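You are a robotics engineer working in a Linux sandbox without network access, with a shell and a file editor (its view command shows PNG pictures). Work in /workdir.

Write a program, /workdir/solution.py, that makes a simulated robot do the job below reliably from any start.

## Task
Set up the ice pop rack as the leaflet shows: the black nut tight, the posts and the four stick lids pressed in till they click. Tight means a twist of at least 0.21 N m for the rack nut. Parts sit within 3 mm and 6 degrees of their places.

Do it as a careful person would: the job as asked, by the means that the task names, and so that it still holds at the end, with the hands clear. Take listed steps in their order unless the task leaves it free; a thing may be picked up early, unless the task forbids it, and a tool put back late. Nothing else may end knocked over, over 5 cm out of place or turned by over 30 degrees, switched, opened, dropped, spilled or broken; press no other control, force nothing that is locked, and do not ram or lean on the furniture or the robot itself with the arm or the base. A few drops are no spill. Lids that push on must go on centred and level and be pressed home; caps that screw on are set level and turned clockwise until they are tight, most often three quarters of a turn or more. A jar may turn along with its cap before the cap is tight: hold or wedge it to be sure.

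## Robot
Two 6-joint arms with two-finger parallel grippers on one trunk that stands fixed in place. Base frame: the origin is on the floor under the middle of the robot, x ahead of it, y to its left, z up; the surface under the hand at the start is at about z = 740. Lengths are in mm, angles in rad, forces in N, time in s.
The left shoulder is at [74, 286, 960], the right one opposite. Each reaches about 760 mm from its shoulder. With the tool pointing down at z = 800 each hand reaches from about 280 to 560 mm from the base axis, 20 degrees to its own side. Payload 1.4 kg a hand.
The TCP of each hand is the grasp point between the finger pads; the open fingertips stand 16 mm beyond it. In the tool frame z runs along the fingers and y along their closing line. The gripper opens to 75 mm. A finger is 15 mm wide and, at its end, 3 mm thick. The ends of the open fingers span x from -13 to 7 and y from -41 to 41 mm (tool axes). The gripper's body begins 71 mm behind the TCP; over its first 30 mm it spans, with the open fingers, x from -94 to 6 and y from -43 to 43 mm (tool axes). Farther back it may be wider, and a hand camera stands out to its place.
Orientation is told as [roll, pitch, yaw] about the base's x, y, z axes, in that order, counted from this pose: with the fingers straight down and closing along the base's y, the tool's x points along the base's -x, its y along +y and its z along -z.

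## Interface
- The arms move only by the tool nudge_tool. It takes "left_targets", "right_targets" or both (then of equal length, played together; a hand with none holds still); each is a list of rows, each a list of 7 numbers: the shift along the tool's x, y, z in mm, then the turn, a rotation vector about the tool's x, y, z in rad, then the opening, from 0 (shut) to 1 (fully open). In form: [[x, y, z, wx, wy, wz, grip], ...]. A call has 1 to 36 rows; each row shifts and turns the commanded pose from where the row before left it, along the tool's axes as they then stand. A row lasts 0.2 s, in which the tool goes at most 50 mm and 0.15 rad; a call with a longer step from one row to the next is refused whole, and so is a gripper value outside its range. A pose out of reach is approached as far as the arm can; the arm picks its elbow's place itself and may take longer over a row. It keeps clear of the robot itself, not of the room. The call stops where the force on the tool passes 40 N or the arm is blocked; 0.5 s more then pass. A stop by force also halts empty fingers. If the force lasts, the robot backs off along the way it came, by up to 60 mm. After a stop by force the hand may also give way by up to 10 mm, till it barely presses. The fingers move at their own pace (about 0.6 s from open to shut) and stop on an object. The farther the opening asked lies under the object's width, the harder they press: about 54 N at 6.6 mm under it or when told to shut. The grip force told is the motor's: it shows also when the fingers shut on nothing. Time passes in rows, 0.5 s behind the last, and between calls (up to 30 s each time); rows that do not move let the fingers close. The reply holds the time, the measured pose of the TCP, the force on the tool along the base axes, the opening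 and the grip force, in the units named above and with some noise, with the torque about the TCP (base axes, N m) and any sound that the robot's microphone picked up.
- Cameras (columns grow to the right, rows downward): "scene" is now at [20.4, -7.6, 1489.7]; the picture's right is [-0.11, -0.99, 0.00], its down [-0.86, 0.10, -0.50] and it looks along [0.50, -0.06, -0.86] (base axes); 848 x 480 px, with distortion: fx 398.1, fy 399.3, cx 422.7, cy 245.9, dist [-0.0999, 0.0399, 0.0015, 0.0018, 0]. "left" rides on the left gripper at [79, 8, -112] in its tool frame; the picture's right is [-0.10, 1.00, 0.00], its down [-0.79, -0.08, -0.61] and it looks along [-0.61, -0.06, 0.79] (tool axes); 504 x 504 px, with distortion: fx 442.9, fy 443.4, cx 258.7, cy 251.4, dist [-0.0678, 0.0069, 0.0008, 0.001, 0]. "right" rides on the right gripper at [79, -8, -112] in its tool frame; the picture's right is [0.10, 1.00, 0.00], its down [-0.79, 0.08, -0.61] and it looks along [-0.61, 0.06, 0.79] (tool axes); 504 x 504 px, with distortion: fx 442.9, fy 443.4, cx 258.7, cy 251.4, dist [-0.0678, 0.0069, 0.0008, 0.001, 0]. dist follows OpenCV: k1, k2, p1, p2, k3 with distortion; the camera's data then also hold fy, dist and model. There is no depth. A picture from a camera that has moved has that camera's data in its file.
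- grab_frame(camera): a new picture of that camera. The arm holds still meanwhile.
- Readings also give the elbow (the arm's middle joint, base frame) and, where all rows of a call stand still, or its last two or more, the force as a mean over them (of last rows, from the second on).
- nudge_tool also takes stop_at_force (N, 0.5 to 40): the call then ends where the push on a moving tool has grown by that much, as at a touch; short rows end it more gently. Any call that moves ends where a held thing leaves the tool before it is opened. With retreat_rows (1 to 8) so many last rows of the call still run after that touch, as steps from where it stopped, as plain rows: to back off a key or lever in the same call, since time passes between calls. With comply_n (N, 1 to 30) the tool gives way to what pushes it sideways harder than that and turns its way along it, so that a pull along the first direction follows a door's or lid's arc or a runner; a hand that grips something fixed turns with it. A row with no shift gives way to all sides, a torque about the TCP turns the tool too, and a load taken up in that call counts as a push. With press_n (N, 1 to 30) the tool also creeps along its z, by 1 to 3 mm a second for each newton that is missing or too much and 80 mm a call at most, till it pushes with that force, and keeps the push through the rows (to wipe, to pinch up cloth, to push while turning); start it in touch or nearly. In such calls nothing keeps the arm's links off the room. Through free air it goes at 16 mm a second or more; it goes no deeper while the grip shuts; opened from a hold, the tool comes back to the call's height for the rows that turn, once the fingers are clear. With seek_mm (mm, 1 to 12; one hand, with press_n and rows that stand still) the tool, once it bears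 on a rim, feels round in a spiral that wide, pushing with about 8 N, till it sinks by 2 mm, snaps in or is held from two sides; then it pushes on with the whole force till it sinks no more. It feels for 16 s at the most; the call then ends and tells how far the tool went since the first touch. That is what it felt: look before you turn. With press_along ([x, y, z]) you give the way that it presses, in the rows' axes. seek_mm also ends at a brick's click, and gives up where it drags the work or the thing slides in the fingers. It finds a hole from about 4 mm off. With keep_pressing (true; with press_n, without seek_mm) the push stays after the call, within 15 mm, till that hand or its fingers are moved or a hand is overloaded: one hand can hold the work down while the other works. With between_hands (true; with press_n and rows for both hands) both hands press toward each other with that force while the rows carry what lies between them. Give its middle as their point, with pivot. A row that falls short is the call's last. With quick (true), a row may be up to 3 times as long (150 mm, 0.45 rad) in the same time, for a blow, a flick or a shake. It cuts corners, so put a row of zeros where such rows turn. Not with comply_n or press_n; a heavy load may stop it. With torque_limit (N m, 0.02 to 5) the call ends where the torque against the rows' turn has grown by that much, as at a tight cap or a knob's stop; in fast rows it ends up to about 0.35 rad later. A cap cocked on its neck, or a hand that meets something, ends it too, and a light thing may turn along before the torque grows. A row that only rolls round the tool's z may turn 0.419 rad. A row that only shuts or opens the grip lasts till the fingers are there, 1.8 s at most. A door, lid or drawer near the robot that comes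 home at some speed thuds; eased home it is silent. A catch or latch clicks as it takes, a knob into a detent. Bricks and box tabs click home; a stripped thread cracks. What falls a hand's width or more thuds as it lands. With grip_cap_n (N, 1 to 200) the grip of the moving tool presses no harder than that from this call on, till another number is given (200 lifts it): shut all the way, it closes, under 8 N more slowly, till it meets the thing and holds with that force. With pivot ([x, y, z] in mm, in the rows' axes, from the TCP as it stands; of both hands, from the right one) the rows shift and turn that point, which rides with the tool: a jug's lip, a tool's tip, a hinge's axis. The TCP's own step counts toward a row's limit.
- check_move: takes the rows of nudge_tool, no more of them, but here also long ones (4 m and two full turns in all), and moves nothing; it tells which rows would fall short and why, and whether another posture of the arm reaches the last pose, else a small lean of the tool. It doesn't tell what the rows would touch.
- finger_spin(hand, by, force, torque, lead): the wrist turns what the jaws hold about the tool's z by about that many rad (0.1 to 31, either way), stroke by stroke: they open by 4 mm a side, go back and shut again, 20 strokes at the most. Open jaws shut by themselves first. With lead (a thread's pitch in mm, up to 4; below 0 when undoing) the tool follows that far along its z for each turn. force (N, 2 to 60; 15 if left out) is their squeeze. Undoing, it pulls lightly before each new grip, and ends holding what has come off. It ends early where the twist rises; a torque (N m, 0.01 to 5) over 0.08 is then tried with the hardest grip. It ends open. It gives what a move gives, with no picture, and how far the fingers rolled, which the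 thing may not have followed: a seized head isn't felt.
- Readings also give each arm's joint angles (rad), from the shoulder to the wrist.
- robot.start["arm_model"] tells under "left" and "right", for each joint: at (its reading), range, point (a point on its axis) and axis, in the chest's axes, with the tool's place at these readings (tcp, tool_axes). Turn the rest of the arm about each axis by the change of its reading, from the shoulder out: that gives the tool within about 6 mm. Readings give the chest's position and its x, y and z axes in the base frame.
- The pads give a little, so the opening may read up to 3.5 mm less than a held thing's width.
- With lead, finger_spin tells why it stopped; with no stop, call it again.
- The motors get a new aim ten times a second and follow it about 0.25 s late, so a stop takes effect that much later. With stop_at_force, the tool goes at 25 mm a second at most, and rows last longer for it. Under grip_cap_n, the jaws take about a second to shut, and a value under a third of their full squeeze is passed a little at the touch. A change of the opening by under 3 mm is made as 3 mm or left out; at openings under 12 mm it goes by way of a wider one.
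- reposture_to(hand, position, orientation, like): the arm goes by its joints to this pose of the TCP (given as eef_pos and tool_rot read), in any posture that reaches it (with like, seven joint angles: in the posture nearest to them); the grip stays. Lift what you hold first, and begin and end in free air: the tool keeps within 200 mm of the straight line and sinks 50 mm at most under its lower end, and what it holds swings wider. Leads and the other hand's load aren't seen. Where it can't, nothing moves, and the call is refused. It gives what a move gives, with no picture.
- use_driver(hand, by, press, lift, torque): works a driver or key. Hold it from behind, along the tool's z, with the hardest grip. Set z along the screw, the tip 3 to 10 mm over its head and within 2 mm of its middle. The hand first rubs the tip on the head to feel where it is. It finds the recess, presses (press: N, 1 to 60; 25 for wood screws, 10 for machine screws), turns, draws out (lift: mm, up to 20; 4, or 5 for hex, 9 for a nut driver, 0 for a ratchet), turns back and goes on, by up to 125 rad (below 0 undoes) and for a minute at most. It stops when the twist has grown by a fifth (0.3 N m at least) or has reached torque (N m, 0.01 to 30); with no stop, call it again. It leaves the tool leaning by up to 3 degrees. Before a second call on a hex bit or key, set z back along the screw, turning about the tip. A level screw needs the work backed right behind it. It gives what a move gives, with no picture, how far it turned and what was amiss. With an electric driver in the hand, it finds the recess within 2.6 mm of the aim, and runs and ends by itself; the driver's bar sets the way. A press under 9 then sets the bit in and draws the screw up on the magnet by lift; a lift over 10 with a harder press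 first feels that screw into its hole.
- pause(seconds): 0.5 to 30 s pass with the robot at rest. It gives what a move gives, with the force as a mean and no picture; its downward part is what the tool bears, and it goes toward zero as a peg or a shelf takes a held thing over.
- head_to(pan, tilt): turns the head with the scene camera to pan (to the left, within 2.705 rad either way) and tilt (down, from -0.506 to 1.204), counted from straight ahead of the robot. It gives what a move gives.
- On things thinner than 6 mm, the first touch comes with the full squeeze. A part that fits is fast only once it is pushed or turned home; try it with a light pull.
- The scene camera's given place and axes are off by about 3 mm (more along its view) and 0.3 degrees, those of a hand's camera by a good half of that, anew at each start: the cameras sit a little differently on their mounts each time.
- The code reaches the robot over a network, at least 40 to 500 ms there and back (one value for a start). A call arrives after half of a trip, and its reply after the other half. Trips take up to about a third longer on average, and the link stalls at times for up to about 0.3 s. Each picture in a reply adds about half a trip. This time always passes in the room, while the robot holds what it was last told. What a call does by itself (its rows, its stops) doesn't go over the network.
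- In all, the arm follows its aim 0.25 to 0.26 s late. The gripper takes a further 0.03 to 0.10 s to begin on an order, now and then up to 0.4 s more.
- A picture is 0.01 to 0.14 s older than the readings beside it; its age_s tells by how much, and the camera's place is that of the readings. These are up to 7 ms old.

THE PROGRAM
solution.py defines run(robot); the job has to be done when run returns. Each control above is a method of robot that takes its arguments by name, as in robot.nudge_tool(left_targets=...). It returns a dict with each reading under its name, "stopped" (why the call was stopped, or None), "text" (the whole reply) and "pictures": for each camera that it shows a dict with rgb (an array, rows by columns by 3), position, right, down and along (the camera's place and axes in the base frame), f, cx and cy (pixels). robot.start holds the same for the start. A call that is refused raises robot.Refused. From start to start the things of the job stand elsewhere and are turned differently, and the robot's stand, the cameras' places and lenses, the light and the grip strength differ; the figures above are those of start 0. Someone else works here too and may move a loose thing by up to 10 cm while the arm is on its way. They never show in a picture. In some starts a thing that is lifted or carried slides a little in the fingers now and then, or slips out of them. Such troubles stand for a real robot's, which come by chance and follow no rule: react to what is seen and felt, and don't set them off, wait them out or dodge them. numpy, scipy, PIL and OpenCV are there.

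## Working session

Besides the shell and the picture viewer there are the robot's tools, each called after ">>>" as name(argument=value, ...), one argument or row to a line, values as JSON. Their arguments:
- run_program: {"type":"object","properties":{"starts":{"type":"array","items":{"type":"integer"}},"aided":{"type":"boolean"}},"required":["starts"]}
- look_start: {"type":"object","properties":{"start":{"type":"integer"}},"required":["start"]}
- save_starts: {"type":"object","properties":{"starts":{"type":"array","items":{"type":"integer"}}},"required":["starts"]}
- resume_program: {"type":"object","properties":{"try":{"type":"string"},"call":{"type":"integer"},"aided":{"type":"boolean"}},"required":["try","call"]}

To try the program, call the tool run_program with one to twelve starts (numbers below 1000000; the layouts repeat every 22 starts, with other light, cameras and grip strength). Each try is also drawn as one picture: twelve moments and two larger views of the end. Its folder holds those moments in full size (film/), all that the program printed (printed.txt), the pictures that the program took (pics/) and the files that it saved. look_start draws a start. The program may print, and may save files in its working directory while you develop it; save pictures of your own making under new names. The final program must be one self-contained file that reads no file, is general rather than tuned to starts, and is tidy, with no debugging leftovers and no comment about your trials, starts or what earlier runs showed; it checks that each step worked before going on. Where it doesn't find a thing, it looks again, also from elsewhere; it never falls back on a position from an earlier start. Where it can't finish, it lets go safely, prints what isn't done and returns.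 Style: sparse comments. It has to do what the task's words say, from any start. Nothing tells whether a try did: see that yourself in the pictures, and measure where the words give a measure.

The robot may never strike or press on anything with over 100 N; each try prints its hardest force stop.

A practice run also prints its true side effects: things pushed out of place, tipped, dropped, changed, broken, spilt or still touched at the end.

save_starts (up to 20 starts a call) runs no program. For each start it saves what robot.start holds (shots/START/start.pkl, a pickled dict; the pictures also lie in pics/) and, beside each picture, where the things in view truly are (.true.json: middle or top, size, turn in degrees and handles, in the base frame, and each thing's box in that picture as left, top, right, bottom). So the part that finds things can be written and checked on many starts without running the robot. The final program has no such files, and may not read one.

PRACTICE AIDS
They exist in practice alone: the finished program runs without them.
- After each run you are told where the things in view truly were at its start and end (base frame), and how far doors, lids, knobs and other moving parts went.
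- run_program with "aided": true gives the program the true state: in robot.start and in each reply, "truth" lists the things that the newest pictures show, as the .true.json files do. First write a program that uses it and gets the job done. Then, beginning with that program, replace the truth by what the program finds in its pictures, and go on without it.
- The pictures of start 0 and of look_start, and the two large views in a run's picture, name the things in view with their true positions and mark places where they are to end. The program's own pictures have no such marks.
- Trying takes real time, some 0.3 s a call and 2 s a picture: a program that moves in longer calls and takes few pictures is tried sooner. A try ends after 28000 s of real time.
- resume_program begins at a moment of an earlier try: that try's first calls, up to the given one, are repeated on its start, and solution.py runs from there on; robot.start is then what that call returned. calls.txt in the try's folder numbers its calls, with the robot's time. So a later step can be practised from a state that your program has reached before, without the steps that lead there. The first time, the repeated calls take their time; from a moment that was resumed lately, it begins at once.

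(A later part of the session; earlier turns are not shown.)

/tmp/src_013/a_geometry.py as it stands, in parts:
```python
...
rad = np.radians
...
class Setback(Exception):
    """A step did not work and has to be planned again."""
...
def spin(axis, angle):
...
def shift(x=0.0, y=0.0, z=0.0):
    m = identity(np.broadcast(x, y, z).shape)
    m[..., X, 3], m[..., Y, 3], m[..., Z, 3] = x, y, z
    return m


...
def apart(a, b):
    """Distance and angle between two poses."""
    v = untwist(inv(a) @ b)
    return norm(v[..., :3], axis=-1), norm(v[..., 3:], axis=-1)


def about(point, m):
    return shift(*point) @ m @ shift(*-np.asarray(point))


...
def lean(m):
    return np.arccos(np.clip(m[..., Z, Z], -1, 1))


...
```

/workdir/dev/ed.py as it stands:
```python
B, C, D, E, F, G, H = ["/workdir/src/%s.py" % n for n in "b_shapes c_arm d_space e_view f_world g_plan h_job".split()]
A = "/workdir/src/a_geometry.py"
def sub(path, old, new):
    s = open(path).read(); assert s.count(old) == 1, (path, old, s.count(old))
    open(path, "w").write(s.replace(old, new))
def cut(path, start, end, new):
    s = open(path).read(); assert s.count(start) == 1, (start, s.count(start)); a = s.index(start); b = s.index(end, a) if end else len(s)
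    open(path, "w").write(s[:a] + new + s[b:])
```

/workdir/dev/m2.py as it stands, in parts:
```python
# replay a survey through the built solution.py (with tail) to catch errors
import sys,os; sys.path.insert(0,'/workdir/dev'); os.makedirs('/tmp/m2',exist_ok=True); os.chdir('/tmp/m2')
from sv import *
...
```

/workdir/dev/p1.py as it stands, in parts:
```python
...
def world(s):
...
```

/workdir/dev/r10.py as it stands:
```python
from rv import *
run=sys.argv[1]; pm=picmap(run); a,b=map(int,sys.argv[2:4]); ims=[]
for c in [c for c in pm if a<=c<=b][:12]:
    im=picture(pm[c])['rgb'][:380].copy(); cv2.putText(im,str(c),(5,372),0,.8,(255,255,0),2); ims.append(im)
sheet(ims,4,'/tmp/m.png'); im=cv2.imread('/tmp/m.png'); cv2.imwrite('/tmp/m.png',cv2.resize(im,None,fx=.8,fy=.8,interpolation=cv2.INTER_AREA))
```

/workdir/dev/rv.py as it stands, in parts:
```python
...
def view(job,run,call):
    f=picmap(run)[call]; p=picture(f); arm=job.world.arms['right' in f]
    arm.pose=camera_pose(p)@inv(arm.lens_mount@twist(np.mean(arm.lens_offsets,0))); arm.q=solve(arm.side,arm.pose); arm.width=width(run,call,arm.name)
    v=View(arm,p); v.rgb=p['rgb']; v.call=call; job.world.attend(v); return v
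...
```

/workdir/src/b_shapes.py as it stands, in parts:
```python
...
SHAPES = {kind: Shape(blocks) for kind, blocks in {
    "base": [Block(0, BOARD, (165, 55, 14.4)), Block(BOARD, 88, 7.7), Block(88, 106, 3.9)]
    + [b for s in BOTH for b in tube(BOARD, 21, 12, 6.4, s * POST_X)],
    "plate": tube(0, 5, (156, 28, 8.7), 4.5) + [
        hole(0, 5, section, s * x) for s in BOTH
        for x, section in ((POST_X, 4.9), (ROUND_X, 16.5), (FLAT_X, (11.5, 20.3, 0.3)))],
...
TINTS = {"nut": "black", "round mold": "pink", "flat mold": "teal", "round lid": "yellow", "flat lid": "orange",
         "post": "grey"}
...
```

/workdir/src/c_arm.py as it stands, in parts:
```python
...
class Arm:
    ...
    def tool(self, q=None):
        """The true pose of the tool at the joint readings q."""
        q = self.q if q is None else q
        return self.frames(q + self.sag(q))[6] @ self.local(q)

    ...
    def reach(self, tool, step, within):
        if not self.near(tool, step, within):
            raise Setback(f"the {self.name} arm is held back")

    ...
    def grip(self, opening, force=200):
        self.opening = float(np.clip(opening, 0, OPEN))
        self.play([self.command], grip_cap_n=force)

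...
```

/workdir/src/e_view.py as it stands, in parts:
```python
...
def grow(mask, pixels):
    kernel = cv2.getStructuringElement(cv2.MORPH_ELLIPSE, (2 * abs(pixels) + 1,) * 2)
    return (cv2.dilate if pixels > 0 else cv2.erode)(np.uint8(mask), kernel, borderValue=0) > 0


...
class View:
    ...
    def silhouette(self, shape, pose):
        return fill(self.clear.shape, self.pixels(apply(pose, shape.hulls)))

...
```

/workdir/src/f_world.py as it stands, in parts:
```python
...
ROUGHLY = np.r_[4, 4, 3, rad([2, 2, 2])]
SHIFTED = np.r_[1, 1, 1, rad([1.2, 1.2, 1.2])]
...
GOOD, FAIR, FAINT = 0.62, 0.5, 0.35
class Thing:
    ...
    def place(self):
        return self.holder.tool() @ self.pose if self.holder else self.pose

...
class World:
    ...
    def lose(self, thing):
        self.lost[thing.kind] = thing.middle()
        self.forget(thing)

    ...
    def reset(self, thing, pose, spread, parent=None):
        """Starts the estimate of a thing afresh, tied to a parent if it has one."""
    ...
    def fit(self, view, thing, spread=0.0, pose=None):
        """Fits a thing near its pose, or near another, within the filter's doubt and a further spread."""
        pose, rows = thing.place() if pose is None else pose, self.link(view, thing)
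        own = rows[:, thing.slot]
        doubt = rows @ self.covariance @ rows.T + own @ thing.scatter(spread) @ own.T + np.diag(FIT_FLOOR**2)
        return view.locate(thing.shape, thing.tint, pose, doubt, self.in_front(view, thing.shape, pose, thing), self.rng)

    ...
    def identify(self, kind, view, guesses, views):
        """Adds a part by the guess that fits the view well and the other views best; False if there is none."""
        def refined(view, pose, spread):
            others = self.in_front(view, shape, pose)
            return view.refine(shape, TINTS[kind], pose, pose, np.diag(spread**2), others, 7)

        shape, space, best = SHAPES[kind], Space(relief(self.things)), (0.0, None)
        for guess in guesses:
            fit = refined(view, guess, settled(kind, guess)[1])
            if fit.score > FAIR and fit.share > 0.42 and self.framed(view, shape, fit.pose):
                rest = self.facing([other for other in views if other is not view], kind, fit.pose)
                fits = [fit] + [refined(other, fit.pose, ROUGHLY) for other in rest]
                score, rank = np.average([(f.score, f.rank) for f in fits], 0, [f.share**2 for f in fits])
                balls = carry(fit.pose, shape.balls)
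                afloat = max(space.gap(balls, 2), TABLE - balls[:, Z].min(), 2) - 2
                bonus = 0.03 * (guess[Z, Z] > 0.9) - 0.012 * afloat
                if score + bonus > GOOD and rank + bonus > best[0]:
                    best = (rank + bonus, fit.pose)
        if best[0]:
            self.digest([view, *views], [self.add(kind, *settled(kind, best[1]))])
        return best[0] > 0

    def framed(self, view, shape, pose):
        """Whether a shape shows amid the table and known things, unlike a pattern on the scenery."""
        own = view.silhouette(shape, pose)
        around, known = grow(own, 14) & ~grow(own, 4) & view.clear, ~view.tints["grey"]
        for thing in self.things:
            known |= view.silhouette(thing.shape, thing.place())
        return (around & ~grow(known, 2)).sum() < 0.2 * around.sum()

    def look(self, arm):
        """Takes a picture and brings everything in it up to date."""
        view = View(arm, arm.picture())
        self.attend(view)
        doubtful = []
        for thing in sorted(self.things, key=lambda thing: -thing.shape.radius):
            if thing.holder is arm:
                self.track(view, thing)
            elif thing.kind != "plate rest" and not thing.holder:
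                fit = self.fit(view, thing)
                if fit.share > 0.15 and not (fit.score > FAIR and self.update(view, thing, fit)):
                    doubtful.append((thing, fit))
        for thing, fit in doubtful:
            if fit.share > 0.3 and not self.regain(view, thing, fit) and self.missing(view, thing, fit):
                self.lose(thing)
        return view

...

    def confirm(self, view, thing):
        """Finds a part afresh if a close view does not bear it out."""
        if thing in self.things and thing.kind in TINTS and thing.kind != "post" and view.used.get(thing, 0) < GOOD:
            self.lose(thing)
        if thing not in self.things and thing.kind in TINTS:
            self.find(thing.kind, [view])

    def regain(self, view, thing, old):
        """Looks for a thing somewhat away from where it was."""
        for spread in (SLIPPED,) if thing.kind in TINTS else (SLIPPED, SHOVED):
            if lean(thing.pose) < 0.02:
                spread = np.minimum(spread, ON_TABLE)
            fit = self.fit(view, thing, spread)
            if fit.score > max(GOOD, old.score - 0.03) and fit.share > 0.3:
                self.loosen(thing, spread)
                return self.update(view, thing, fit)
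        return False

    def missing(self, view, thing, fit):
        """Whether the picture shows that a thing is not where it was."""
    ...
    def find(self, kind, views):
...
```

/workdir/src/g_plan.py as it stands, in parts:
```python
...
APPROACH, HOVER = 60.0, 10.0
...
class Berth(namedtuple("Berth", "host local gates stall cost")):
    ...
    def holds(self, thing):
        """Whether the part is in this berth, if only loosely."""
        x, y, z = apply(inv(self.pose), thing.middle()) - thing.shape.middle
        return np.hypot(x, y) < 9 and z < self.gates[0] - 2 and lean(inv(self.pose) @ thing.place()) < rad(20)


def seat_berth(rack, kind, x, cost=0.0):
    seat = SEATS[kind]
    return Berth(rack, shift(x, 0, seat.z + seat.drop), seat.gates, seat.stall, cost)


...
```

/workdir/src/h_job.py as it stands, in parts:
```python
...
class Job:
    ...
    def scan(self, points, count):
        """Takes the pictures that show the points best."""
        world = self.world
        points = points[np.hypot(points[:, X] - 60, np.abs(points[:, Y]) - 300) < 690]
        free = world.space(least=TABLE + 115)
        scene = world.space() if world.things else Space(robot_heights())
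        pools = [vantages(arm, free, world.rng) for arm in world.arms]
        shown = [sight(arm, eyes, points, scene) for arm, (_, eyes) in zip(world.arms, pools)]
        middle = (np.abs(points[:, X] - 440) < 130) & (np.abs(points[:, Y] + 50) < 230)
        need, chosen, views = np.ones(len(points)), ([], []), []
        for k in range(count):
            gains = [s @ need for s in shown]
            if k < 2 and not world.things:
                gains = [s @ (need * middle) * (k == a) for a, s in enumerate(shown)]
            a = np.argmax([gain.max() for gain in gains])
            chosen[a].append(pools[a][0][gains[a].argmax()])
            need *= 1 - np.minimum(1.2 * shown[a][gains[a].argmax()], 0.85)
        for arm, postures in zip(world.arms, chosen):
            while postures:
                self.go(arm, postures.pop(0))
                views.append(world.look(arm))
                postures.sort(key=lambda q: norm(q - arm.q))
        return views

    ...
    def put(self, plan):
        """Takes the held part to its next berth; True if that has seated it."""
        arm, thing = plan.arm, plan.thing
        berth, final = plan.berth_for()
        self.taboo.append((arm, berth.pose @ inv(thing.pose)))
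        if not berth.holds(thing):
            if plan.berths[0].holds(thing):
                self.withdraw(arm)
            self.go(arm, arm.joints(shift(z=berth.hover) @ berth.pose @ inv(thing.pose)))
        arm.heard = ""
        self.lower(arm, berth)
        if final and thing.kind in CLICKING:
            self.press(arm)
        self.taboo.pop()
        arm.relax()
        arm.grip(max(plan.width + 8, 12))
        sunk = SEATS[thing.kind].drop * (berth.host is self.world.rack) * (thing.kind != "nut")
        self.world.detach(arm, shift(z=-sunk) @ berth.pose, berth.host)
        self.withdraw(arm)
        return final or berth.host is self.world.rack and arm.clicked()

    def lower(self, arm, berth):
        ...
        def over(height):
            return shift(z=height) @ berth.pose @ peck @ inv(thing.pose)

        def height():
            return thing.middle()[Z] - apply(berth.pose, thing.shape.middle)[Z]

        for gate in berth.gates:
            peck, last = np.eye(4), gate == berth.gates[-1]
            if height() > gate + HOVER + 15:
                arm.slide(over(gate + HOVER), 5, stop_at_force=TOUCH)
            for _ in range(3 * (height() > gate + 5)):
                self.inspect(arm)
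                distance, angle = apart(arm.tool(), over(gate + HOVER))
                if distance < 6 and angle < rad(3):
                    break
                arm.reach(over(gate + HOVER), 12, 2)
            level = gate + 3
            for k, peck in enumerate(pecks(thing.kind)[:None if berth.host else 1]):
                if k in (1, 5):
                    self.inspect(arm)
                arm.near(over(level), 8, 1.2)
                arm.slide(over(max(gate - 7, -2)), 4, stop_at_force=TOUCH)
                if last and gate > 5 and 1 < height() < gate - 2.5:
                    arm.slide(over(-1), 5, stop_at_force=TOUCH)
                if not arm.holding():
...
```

```bash
cd /workdir && cat src/g_plan.py src/c_arm.py
```

```text
# ---------------------------------------------------------------- planning

APPROACH, HOVER = 60.0, 10.0

# Where the jaws may close on a part: turn of the closing line, width, height on the part's axis,
# how far the fingertips reach past that, and a cost.
ALONG, ACROSS = 0.0, np.pi / 2
GRIPS = {
    "post": [(ALONG, 17.6, height, 8, 0) for height in (48, 60, 70)] + [(ALONG, 17.6, height, 4, 1) for height in (25, 60)],
    "nut": [(ALONG, 29, 15, 8, 0), (ALONG, 29, 16, 4, 1)],
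    "round mold": [(ALONG, 40, 83, 8, 0), (ALONG, 40, 84, 4, 1.5), (ALONG, 30.3, 50, 6, 1), (ALONG, 27, 20, 6, 1.5)],
    "flat mold": [(ALONG, 47.4, 83, 8, 0), (ACROSS, 30, 83, 8, 0), (ALONG, 47.4, 84, 4, 1.5), (ACROSS, 30, 84, 4, 1.5),
                  (ALONG, 37.6, 50, 5, 1), (ACROSS, 20.5, 50, 8, 1), (ALONG, 35.3, 20, 4, 1.5), (ACROSS, 17.8, 20, 8, 1.5)],
    "round lid": [(ALONG, 14, height, 5, 0) for height in (24, 32, 41)]
    + [(ALONG, 6.2, -22, 8, 1), (ALONG, 6.2, -36, 4, 2)],
    "flat lid": [(ACROSS, 8, height, 5, 0) for height in (24, 32, 41)] + [(ALONG, 17.8, height, 5, 0.7) for height in (24, 32, 41)]
    + [(ALONG, 10, -22, 8, 1), (ALONG, 10, -36, 4, 2), (ACROSS, 3, -24, 8, 2)],
}
# Crooked ways of coming at a part, which the closing jaws then turn into line.
SKEWS = about(PAD, twist(np.transpose(lattice([0], [0], [0], [0, -0.42, 0.42], [0], [0, -0.42, 0.42]))))

Grasps = namedtuple("Grasps", "poses widths costs")


class Berth(namedtuple("Berth", "host local gates stall cost")):
    """A pose in which a part may be let go: on a host thing, or on the table."""

    @property
    def pose(self):
        return self.host.pose @ self.local if self.host else self.local

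    @property
    def hover(self):
        return self.gates[0] + HOVER

    def holds(self, thing):
        """Whether the part is in this berth, if only loosely."""
        x, y, z = apply(inv(self.pose), thing.middle()) - thing.shape.middle
        return np.hypot(x, y) < 9 and z < self.gates[0] - 2 and lean(inv(self.pose) @ thing.place()) < rad(20)


def seat_berth(rack, kind, x, cost=0.0):
    seat = SEATS[kind]
    return Berth(rack, shift(x, 0, seat.z + seat.drop), seat.gates, seat.stall, cost)


FINISHED = rack_shape([(kind, x) for kind, seat in SEATS.items() for x in seat.xs])


def symmetries(kind):
    count = 24 if is_round(kind) else 2
    return spin(Z, np.arange(count) * 2 * np.pi / count)


def pinch(turn, height, pitch, past):
    """The tool's pose in a part's frame when the fingertips reach so far past a point on the part's axis."""
    return spin(Z, turn) @ shift(z=height) @ spin(Y, pitch) @ DOWN @ shift(z=past - FINGER[0, 0])


def plate_grasps():
    """Through its holes, at its end, or across its width."""
    lengthwise, crosswise = (-ACROSS, ACROSS), (0, np.pi)
    for x, width, turns, past, cost in ((80, 23, lengthwise, 5, 0), (135.3, 41.5, lengthwise, 5, 1.5),
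                                        (40, 56, crosswise, 5, 2), (120, 56, crosswise, 5, 3), (80, 23, lengthwise, 0, 4)):
        for turn in turns:
            for pitch in 0.145 * np.arange(-6, 7):
                costs = np.r_[cost + abs(abs(pitch) - 0.4), np.full(len(SKEWS) - 1, np.inf)]
                yield shift(x=x) @ pinch(turn, 2.5, pitch, past or 1.5 - 8 * abs(np.sin(pitch))), width, costs


def part_grasps(kind):
    shape = SHAPES[kind]
    for turn, width, height, past, cost in GRIPS[kind]:
        others = np.array([not b.z0 < height < b.z1 for b in shape.blocks if not b.hole])
        jaws = [carry(shift(z=-np.arange(0.0, 50, 12)), hand_balls(width + play)).reshape(-1, 4) for play in (14, 26)]
        for pitch in rad(np.arange(-150, 151, 10)):
            pose = pinch(turn, height, pitch, past)
            closed = shape.clearance(carry(pose, hand_balls(width)))[others]
            if closed.min() > 0.8 and shape.clearance(carry(pose, jaws[0])).min() > 2:
                crooked = np.where(shape.clearance(carry(pose @ SKEWS[1:], jaws[1])).min(-1) > 2, 14, np.inf)
                yield pose, width, cost + 0.5 * min(pitch**2, 3) + np.r_[0, crooked]


@cache
def grasps(kind):
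    """The ways to hold a part, each in all its symmetric forms and with a cost for each skew."""
    poses, widths, costs = map(np.array, zip(*(plate_grasps() if kind == "plate" else part_grasps(kind))))
    return Grasps(symmetries(kind) @ poses[:, None], widths, costs)


def leverage(kind, grasp):
    """The cost of pressing a part home with the soft wrist standing off its axis."""
    return (kind in CLICKING) * (norm(apply(grasp, WRIST - [0, 0, WRIST_DROP])[..., :2], axis=-1) / 70) ** 2


def rate(arm, space, tools, width, lift, play=7.0, reserve=1):
    """What it costs to come to these tool poses with the jaws play mm wider than width, and to lift from them.

    With reserve, some room is kept for a part that will not lie in the hand quite as planned.
    """
    costs = np.full(len(tools), np.inf)
    lifts = shift(z=lift + np.zeros(len(tools)))
    q = arm.rough_joints(np.array([tools, tools @ shift(z=-APPROACH), lifts @ tools]))
    room = slack(q).min(0)
    hands = (np.vstack([hand_balls(width + play) - [0, 0, back, 0] for back in (0, 12, 32)]),
             hand_balls(OPEN) + [0, 0, 0, 3], hand_balls(width))
    usable = np.nonzero(room > 0.035 * (1 + reserve))[0]
    for k in np.array_split(usable, len(usable) // 400 + 1) if len(usable) else ():
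        balls = np.concatenate([arm.balls(joints[k], hand) for joints, hand in zip(q, hands)], 1)
        for margin, cost in ((1.5 * reserve - 1, 2.5), (3, 0.6), (6, 0.0)):
            free = space.gap(balls, margin) > min(margin, 3)
            k, balls = k[free], balls[free]
            costs[k] = cost + 5 * np.maximum(0.3 - room[k], 0)
    return costs


def free_spots(world, space, radius):
    x, y = lattice(np.arange(max(world.rack.middle()[X] - 130, 250), world.rack.middle()[X] + 220, 45),
                   world.rack.middle()[Y] + np.arange(-600, 601, 45))
    points = np.c_[x, y, np.full(len(x), TABLE)]
    disc = np.vstack([np.c_[ring(r), np.full((RING, 2), (21, 20))] for r in np.arange(radius - 20, 0, -35)] + [[0, 0, 21, 20]])
    return points[space.gap(carry(shift(*points.T), disc), 5) > 0]


class Plan:
    """The cheapest way to take a part to a berth, regrasping it on the way if need be."""

    def __init__(self, world, thing, taboo, finished=False):
        self.world, self.thing, self.taboo = world, thing, taboo
        self.space, self.grasps = world.space([thing], FINISHED if finished else None), grasps(thing.kind)
        start, lift = thing.grounded()[None], np.array([self.lift()])
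        self.picks = np.array([self.table(start, lift, 0.65, skew)[0] for skew in range(len(SKEWS))])
        self.cost = np.inf

    def solve(self, goal, spare=(), aside=False):
        """With aside, the part is only to be put out of the way, where it can be fetched later."""
        self.berths = [goal]
        if np.isinf(self.picks.min()):
            return self
        tables = self.berth_tables([goal]) + leverage(self.thing.kind, self.grasps.poses[:, 0])
        if aside:
            self.space = self.world.space([self.thing], FINISHED)
        for more, enough in ((lambda: list(spare), 6), (self.stands, 12), (self.beds, 0)):
            berths = more()
            self.berths += berths
            tables = np.concatenate([tables, self.berth_tables(berths)])
            costs = np.array([berth.cost for berth in self.berths])
            self.to_go = np.r_[0, np.full(len(costs) - 1, np.inf)]
            for _ in range(4):
                holding = (tables + self.to_go[:, None, None]).min(0)
                self.to_go[1:] = ((tables + holding).min((1, 2)) + costs)[1:]
            if aside:
                on_rack = [berth.host is goal.host for berth in self.berths]
                self.to_go = np.where(on_rack, np.inf, np.minimum(self.to_go, costs + 20) / 2)
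            total = self.picks + (tables + self.to_go[:, None, None]).min(0)[..., None]
            self.cost = total.min()
            if self.cost < enough:
                break
        k, a, c, s = np.unravel_index(total.argmin(), total.shape)
        self.arm, self.grasp, self.width = self.world.arms[a], self.grasps.poses[c, s], self.grasps.widths[c]
        self.skew = int(k)
        return self

    def tool(self):
        return self.thing.grounded() @ self.grasp @ SKEWS[self.skew]

    def lift(self):
        """How far the part has to rise to come free."""
        if "lid" in self.thing.kind and lean(self.thing.pose) < 0.5:
            return 57 + HOVER
        return 76 + HOVER if self.thing.middle()[Z] > TABLE + 56 and "mold" in self.thing.kind else 25.0

    def table(self, poses, lifts, slant, skew=0):
        """Costs by pose, arm, grasp and symmetric form; slant limits how far the closing line dips."""
        forms, own = self.grasps.poses @ SKEWS[skew], self.grasps.costs[:, skew] / 2
        dips = np.einsum("nk,cskj->ncsj", np.float32(poses[:, Z, :3]), np.float32(forms[..., :3, Y:3]))
        fair = (np.abs(dips[..., 0]) < slant) & (dips[..., 1] < 0.2) & np.isfinite(own)[:, None]
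        costs = np.full((len(poses), 2, *fair.shape[1:]), np.inf, np.float32)
        for a, arm in enumerate(self.world.arms):
            near = norm(poses[:, :3, 3] - shoulder(arm.side), axis=1) < 850
            for width in set(self.grasps.widths):
                n, c, s = np.nonzero(fair & near[:, None, None] & (self.grasps.widths == width)[:, None])
                if len(n):
                    costs[n, a, c, s] = (self.rate(arm, poses[n] @ forms[c, s], width + 12 * (skew > 0), lifts[n])
                                         + own[c] + 2 * np.abs(dips[n, c, s, 0]))
        return costs

    def rate(self, arm, tools, width, lift, reserve=1):
        costs = rate(arm, self.space, tools, width, lift, reserve=reserve)
        for failed_arm, failed in self.taboo:
            distance, angle = apart(failed, tools)
            costs += (failed_arm is arm) * 2.5 * np.exp(-(distance / 30) ** 2 - (angle / 0.3) ** 2)
        return costs

    def berth_tables(self, berths):
        poses = np.array([berth.pose for berth in berths]).reshape(-1, 4, 4)
        return self.table(poses, np.array([berth.hover + 8 for berth in berths]), 0.1).min(-1)

    def table_berths(self, wanted, turns, radius, cost):
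        kind, spots, berths = self.thing.kind, free_spots(self.world, self.space, radius), []
        for rest in filter(wanted, rests(kind)):
            rest = shift(*apply(rest, self.thing.shape.middle) * [-1, -1, 0]) @ rest
            berths += [Berth(None, shift(*spot) @ spin(Z, turn) @ rest, (5,), 7, cost + lean(rest) * is_round(kind))
                       for spot in spots[::len(spots) // 30 + 1] for turn in headings(kind, rest, turns)]
        return berths

    def stands(self):
        """Berths that leave the part upright."""
        kind, world = self.thing.kind, self.world
        if kind in ("nut", "round mold", "flat mold"):
            return self.table_berths(lambda rest: rest[Z, Z] > 0.99, 8, 45, 3)
        berths = [Berth(host, local, (depth,), 4, 3.5) for host, local, depth in world.holders(kind)]
        return [berth for berth in berths if not world.in_the_way(self.thing.shape, berth.pose, self.thing)]

    def beds(self):
        """Berths that leave the part lying."""
        kind = self.thing.kind
        if kind == "plate":
            return []
        steady = min((rest for rest in rests(kind) if abs(rest[Z, Z]) < 0.9), key=lambda rest: -lean(rest) - abs(rest[Z, X]))
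        return self.table_berths(lambda rest: np.allclose(rest, steady), 12, 62, 4.5)

    def berth_for(self):
        """The best berth for the part as the arm really holds it, turned to suit; and whether it is the goal."""
        thing, forms = self.thing, symmetries(self.thing.kind)
        usable = np.nonzero(np.isfinite(self.to_go))[0]
        tools = np.array([self.berths[k].pose for k in usable])[:, None] @ forms @ inv(thing.pose)
        lifts = np.repeat([self.berths[k].hover for k in usable], len(forms))
        costs = self.rate(self.arm, tools.reshape(-1, 4, 4), self.width, lifts, 0).reshape(len(usable), -1)
        costs += np.where(np.abs(tools[..., Z, Y]) < 0.3, 0.2 * norm(self.arm.rough_joints(tools) - self.arm.q, axis=-1), np.inf)
        costs += np.where(usable, self.to_go[usable], leverage(thing.kind, inv(thing.pose)))[:, None]
        if np.isinf(costs.min()):
            raise Setback(f"there is no place for the {thing.kind} as it is held")
        k, s = np.unravel_index(costs.argmin(), costs.shape)
        berth = self.berths[usable[k]]
        return berth._replace(local=berth.local @ forms[s]), usable[k] == 0
# ---------------------------------------------------------------- arms

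OPEN = 75.0
PARKED = np.array([-0.9, -0.1, 1.9, 1.2, np.pi / 2, 0.0])

# How an arm truly differs from its readings: its mount, joint zeros, sag under weight, the camera's
# mount, and a remainder that holds only near the posture of the last picture.
MOUNT, ZEROS, SAG, LENS, LOCAL = slice(0, 6), slice(6, 12), slice(12, 16), slice(16, 22), slice(22, 28)
ERROR_MEAN = np.r_[0, 0, 0, 0, -0.012, 0, np.zeros(6), 0.0007, 0.002, 0.009, 0.016, 0, 0, -1, np.zeros(9)]
ERROR_SPREAD = np.r_[11, 8, 8, rad([0.4, 0.5, 0.4]), rad([0.7, 0.7, 0.7, 3.2, 3.2, 3.2]), 0.0005, 0.002, 0.005, 0.008,
                     1.2, 1.2, 1.2, rad([0.2] * 3), 0.7, 0.7, 0.7, rad([0.16] * 3)]
JOINT_GIVE = rad([0.13, 0.13, 0.13, 3.5, 3.5, 3.5])  # per N m


def camera_pose(picture):
    u, _, v = np.linalg.svd(np.c_[picture["right"], picture["down"], picture["along"]])
    pose = shift(*picture["position"])
    pose[:3, :3] = u @ v
    return pose


def straight(a, b):
    """Closely spaced poses from a to b."""
    v = untwist(inv(a) @ b)
    return a @ twist(np.linspace(0, 1, int(max(norm(v[:3]) / 2, norm(v[3:]) / 0.006)) + 25)[:, None] * v)


def paced(poses, step):
    """Picks rows from closely spaced poses: at most step mm apart, easing in and out."""
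    distance, angle = apart(poses[:-1], poses[1:])
    effort = np.r_[0, np.cumsum(np.maximum(distance, angle * 330))] / step
    if effort[-1] < 0.5:
        return poses[-1:]
    shares = np.cumsum([0.5] + [1] * int(np.ceil(max(effort[-1] - 1.4, 0))) + [0.6, 0.3])
    return poses[np.minimum(np.searchsorted(effort, effort[-1] * shares / shares[-1] - 1e-9), len(poses) - 1)]


def between(a, b, step):
    return np.linspace(a, b, int(np.abs(b - a).max() / step) + 2)


class Arm:
    def __init__(self, robot, name):
        self.robot, self.name, self.side = robot, name, 1 if name == "left" else -1
        self.slot = np.arange(len(ERROR_MEAN)) + (name == "right") * len(ERROR_MEAN)
        self.heard, self.held_width = "", 0.0
        self.held = self.grasp = self.taken = None
        self.read(robot.start)
        self.command, self.opening = self.pose, OPEN
        self.lead = self.free_lead = np.zeros(6)
        self.lens = robot.start["pictures"][name]
        self.lens_mount, self.lens_offsets = inv(self.pose) @ camera_pose(self.lens), [np.zeros(6)]
        self.error, self.anchor = ERROR_MEAN.copy(), self.q

    def read(self, reply):
        self.pose = shift(*reply[self.name + "_eef_pos"])
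        self.pose[:3, :3] = Rotation.from_euler("xyz", reply[self.name + "_tool_rot"]).as_matrix() @ DOWN[:3, :3]
        self.q = solve(self.side, self.pose)
        self.force = np.array(reply[self.name + "_ft_force"], float)
        self.torque = np.array(reply[self.name + "_torque"], float)
        self.width = reply[self.name + "_grip_width"]
        self.stopped = reply.get("stopped") or ""
        self.heard += " ".join(line for line in reply.get("text", "").split("\n") if line.startswith("heard"))

    def picture(self):
        """Takes a picture; its camera's place also tells where the arm has come to rest."""
        picture = self.robot.grab_frame(camera=self.name)["pictures"][self.name]
        camera = camera_pose(picture)
        self.lens_offsets.append(untwist(inv(self.pose @ self.lens_mount) @ camera))
        self.pose = camera @ inv(self.lens_mount @ twist(np.mean(self.lens_offsets, 0)))
        self.q = solve(self.side, self.pose)
        return picture

    def mount(self):
        return about(shoulder(self.side), twist(self.error[MOUNT]))

    def sag(self, q):
        return np.r_[0, self.error[SAG], 0] * gravity_torques(self.side, q)

    def frames(self, q):
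        return self.mount() @ chain(self.side, q + self.error[ZEROS])

    def nearness(self, q):
        return np.exp(-norm(q - self.anchor) / 0.8)

    def local(self, q):
        return self.lens_mount @ twist(self.nearness(q) * self.error[LOCAL]) @ inv(self.lens_mount)

    def tool(self, q=None):
        """The true pose of the tool at the joint readings q."""
        q = self.q if q is None else q
        return self.frames(q + self.sag(q))[6] @ self.local(q)

    def eye(self):
        """The camera's pose in the tool's frame."""
        return self.lens_mount @ twist(self.error[LENS])

    def sensitivity(self, q, point):
        """How each of the errors shifts and turns a point that rides with the camera."""
        def turning(centres, axes):
            return np.c_[np.cross(axes, point - centres), axes].T

        def floating(pose):
            return np.c_[np.r_[pose[:3, :3], np.zeros((3, 3))], turning(pose[:3, 3], pose[:3, :3].T)]

        joints, camera = turning(*joint_lines(self.side, self.frames(q))), floating(self.tool(q) @ self.eye())
        sagging = (joints * gravity_torques(self.side, q))[:, 1:5]
        return np.c_[floating(shift(*shoulder(self.side))), joints, sagging, camera, camera]

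    def rough_joints(self, tools):
        return solve(self.side, inv(self.mount()) @ tools) - self.error[ZEROS]

    def joints(self, tool):
        """The joint readings at which the tool truly has this pose."""
        q = self.rough_joints(tool)
        for _ in range(2):
            q = self.rough_joints(tool @ inv(self.local(q))) - self.sag(q)
        return q

    def balls(self, q, hand):
        """Balls round the forearm and wrist, and those of hand (given in the tool's frame)."""
        frames = self.frames(q)
        parts = [carry(frames[..., k, :, :], np.array([[*at, r]])) for k, at, r in ARM_BALLS]
        camera = (88, 8 * self.side, -122, 17)
        return np.concatenate(parts + [carry(frames[..., 6, :, :], np.vstack([camera, hand]))], -2)

    def hand(self):
        """Balls round the hand and what it holds."""
        balls = hand_balls(max(self.width, self.opening))
        return np.vstack([balls, carry(self.held.pose, self.held.shape.balls)]) if self.held else balls

    def shut(self):
        return self.width < 0.8

    def holding(self):
        """Whether the jaws still stand as they did on taking the part."""
        return self.held and not self.shut() and abs(self.width - self.held_width) < 5

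    def squared(self, pose):
        """A held part's pose, keeping only the slide and the turn that the shut jaws allow."""
        off = untwist(shift(*-PAD) @ pose @ self.grasp @ shift(*PAD))
        return about(PAD, twist(off * [1, 0, 1, 0, 1, 0])) @ inv(self.grasp)

    def clicked(self):
        return "snap" in self.heard

    def play(self, poses, **options):
        """Commands these poses, one to a row. False if the move was stopped."""
        for first in range(0, len(poses), 36):
            goals = np.array(poses[first:first + 36])
            steps = untwist(inv(np.array([self.command, *goals[:-1]])) @ goals)
            rows = [[*step, self.opening / OPEN] for step in steps.tolist()]
            try:
                self.read(self.robot.nudge_tool(**{self.name + "_targets": rows}, **options))
            except self.robot.Refused as refusal:
                raise Setback(f"a move was refused: {refusal}") from None
            self.command = self.pose if self.stopped else goals[-1]
            if self.stopped:
                return False
        return True

    def travel(self, route):
        legs = [chain(self.side, between(a, b, 0.004))[:, 6] for a, b in zip([self.q, *route], route)]
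        fading = np.linspace(1, 0, len(legs[0]))[:, None] * untwist(inv(legs[0][0]) @ self.command)
        legs[0] = legs[0] @ twist(fading)
        arrived = self.play([pose for leg in legs for pose in paced(leg, 42)])
        self.settle()
        self.free_lead = self.lead
        return arrived

    def settle(self):
        """Notes how far the command has to lead the tool in free air."""
        self.lead = solve(self.side, self.command) - self.q

    def command_for(self, tool):
        return chain(self.side, self.joints(tool) + self.lead)[6]

    def follow(self, tools, **options):
        return self.play([self.command_for(tool) for tool in tools], **options)

    def slide(self, tool, step=20, **options):
        """Leads the command straight to a true pose, whatever holds the tool back."""
        return self.play(paced(straight(self.command, self.command_for(tool)), step), **options)

    def near(self, tool, step, within):
        """Goes straight to a true pose and corrects until it is about that close; False if something is in the way."""
        for _ in range(4):
            distance, angle = apart(self.tool(), tool)
            if distance + 90 * angle < within:
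                break
            self.settle()
            if not self.slide(tool, step) or apart(self.command, chain(self.side, self.q + self.free_lead)[6])[0] > 7:
                self.lead = self.free_lead
                self.relax()
                return False
        self.settle()
        return True

    def reach(self, tool, step, within):
        if not self.near(tool, step, within):
            raise Setback(f"the {self.name} arm is held back")

    def relax(self):
        """Takes back the push of a tool that is in touch."""
        self.play(paced(straight(self.command, chain(self.side, self.q + self.lead)[6]), 8))

    def caught(self):
        """Whether the held part resists a gentle wiggle."""
        middle, ends = shift(z=1) @ self.command, []
        for side in (6, -6, 0):
            self.play(paced(straight(self.command, middle @ shift(y=side)), 4))
            ends.append(self.tool())
        return apart(*ends[:2])[0] < 5.5

    def grip(self, opening, force=200):
        self.opening = float(np.clip(opening, 0, OPEN))
        self.play([self.command], grip_cap_n=force)

    def yielding(self, q, force):
        """How far the joints give when the tool pushes with this force."""
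        frames = chain(self.side, q)
        points, axes = joint_lines(self.side, frames)
        return JOINT_GIVE * (np.cross(frames[..., 6:, :3, 3] - points, force) * axes).sum(-1) / 1000
```

```bash
cd /workdir/dev && cat > /tmp/e7.py <<'EOF'
import sys; sys.path.insert(0,'/workdir/dev')
from ed import *
sub(F,'self.framed(view, shape, fit.pose)','self.framed(view, kind, fit.pose)')
cut(F,'    def framed(self','    def look(self','''    def framed(self, view, kind, pose):
        """Whether a colourless part shows amid the table and known things, unlike a pattern on the scenery."""
        own = view.silhouette(SHAPES[kind], pose)
        around, known = grow(own, 14) & ~grow(own, 4) & view.clear, ~view.tints["grey"]
        for thing in self.things:
            known |= view.silhouette(thing.shape, thing.place())
        return (around & ~grow(known, 2)).sum() <= {"post": 0.2, "nut": 0.5}.get(kind, 1) * around.sum()

''')
cut(F,'    def confirm(self','    def regain(self','''    def confirm(self, view, thing):
        """Finds a part afresh if a close view does not bear it out."""
        kind, score = thing.kind, view.used.get(thing, 0)
        if kind == "post" and thing in self.things:
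            if lean(thing.pose) < 0.5:
                return
            reverse = thing.pose @ about(thing.shape.middle, spin(X, np.pi))
            if self.fit(view, thing, SHIFTED, reverse).rank > self.fit(view, thing, SHIFTED).rank + 0.03:
                thing.pose = reverse
        if kind in TINTS and score < GOOD:
            if thing in self.things:
                self.lose(thing)
            count = len(self.things)
            self.find(kind, [view])
            if len(self.things) == count and score > FAIR:
                self.things.append(thing)
                self.reset(thing, thing.pose, ROUGHLY)

''')
sub(H,'''        world.look(arm)
        arm.grip(46)
''','''        world.confirm(world.look(arm), nut)
        if nut not in world.things or not seat_berth(world.rack, "nut", 0).holds(nut):
            raise Setback("the nut is not on the stud")
        arm.grip(46)
''')
sub(H,'''shift(z=berth.hover) @ berth.pose''','''shift(z=berth.hover) @ berth.pose''')
sub(G,'''        return self.gates[0] + HOVER
''','''        return self.gates[0] + HOVER + 6
''')
sub(G,'berth.hover + 8 for','berth.hover + 4 for')
sub(H,'''                distance, angle = apart(arm.tool(), over(gate + HOVER))
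                if distance < 6 and angle < rad(3):
                    break
                arm.reach(over(gate + HOVER), 12, 2)
''','''                hover = over(max(height(), gate + HOVER))
                distance, angle = apart(arm.tool(), hover)
                if distance < 6 and angle < rad(3):
                    break
                arm.reach(hover, 12, 2)
''')
EOF
python /tmp/e7.py; cd ..; for s in 5 6 7 8 9 10 11; do grep -A4 "J.screw" runs/016_start$s/log.txt | grep look | head -2 | cut -c1-200; done; grep -nE "SETBACK|W.lose|J.scan|J.set_down|J.let_go" runs/016_start5/log.txt | head -30 | cut -c1-160
```

```text
445   0.0      look 0.3s base 0.76 d0.5; flat mold 0.86 d0.5; flat mold 0.79 d0.5; nut 0.81 d0.9;
145   0.0      look 0.4s base 0.78 d2.1; round mold 0.71 d2.6; nut 0.71 d1.9;
238   0.0      look 0.8s base 0.69 d0.9; round mold 0.58 d2.9; round mold 0.67 d4.8; nut 0.68 d1.5; BAD mold board 0.38/0.36
153   0.0      look 0.3s base 0.81 d1.4; round mold 0.71 d1.1; nut 0.73 d2.9;
116   0.0      look 0.4s base 0.80 d1.1; flat mold 0.76 d1.6; nut 0.70 d1.2;
130   0.0      look 0.4s base 0.82 d0.9; BAD nut 0.11/1.00
138   0.0      look 0.4s base 0.84 d0.8; BAD nut 0.12/1.00
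2:  0   0.0    J.scan (462, 3) 12
266:224 370.6        !! SETBACK the plate does not go in
335:289 465.6        !! SETBACK the plate does not go in
337:290 468.0  J.set_down right
338:290 468.0    J.let_go right
339:290 468.0      W.lose plate[518.6 -50.1 930.7] l1
342:291 469.1    J.scan (40, 3) 2
347:295   0.0    J.scan (145, 3) 4
361:308   0.0      W.lose plate[583.1 -44.8 756.5] l0
363:308   0.0      !! SETBACK the plate lies otherwise than expected
365:308   0.0    J.scan (37, 3) 2
374:316   0.0      W.lose plate[584.7 -50.7 756.4] l0
376:316   0.0      !! SETBACK the plate lies otherwise than expected
378:316   0.0    J.scan (462, 3) 12
423:344   0.0      W.lose plate[584.3 -48.3 756.4] l0
425:344   0.0      !! SETBACK the plate lies otherwise than expected
427:344   0.0    J.scan (38, 3) 2
436:352   0.0      W.lose plate[584.3 -47.9 756.4] l0
438:352   0.0      !! SETBACK the plate lies otherwise than expected
440:352   0.0    J.scan (38, 3) 2
446:357   0.0    J.scan (129, 3) 4
457:367   0.0    J.scan (462, 3) 10
483:392   0.0      W.lose plate[584.3 -49.9 756.4] l0
485:392   0.0      !! SETBACK the plate lies otherwise than expected
487:392   0.0    J.scan (38, 3) 2
493:397   0.0    !! SETBACK the plate cannot be brought to its place
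495:397   0.0    J.scan (462, 3) 12
538:423   0.0    !! SETBACK the plate cannot be brought to its place
540:423   0.0    !! SETBACK the plate cannot be brought to its place
542:423   0.0    !! SETBACK the plate cannot be brought to its place
```

```bash
cd /workdir/dev && python r10.py 016_start5 293 330; ls ../runs/016_start5/ | head -30; tail -30 ../runs/016_start5/printed.txt | cut -c1-250
```

```text
calls.txt
film
film.png
log.txt
ov
pics
printed.txt
solution.py
state_0026.pkl
state_0116.pkl
state_0143.pkl
state_0341.pkl
state_0423.pkl
state_0449.pkl
Not done: plate, nut, round mold, round mold, flat mold, flat mold, round lid, round lid, flat lid, flat lid (the plate cannot be brought to its place).
```

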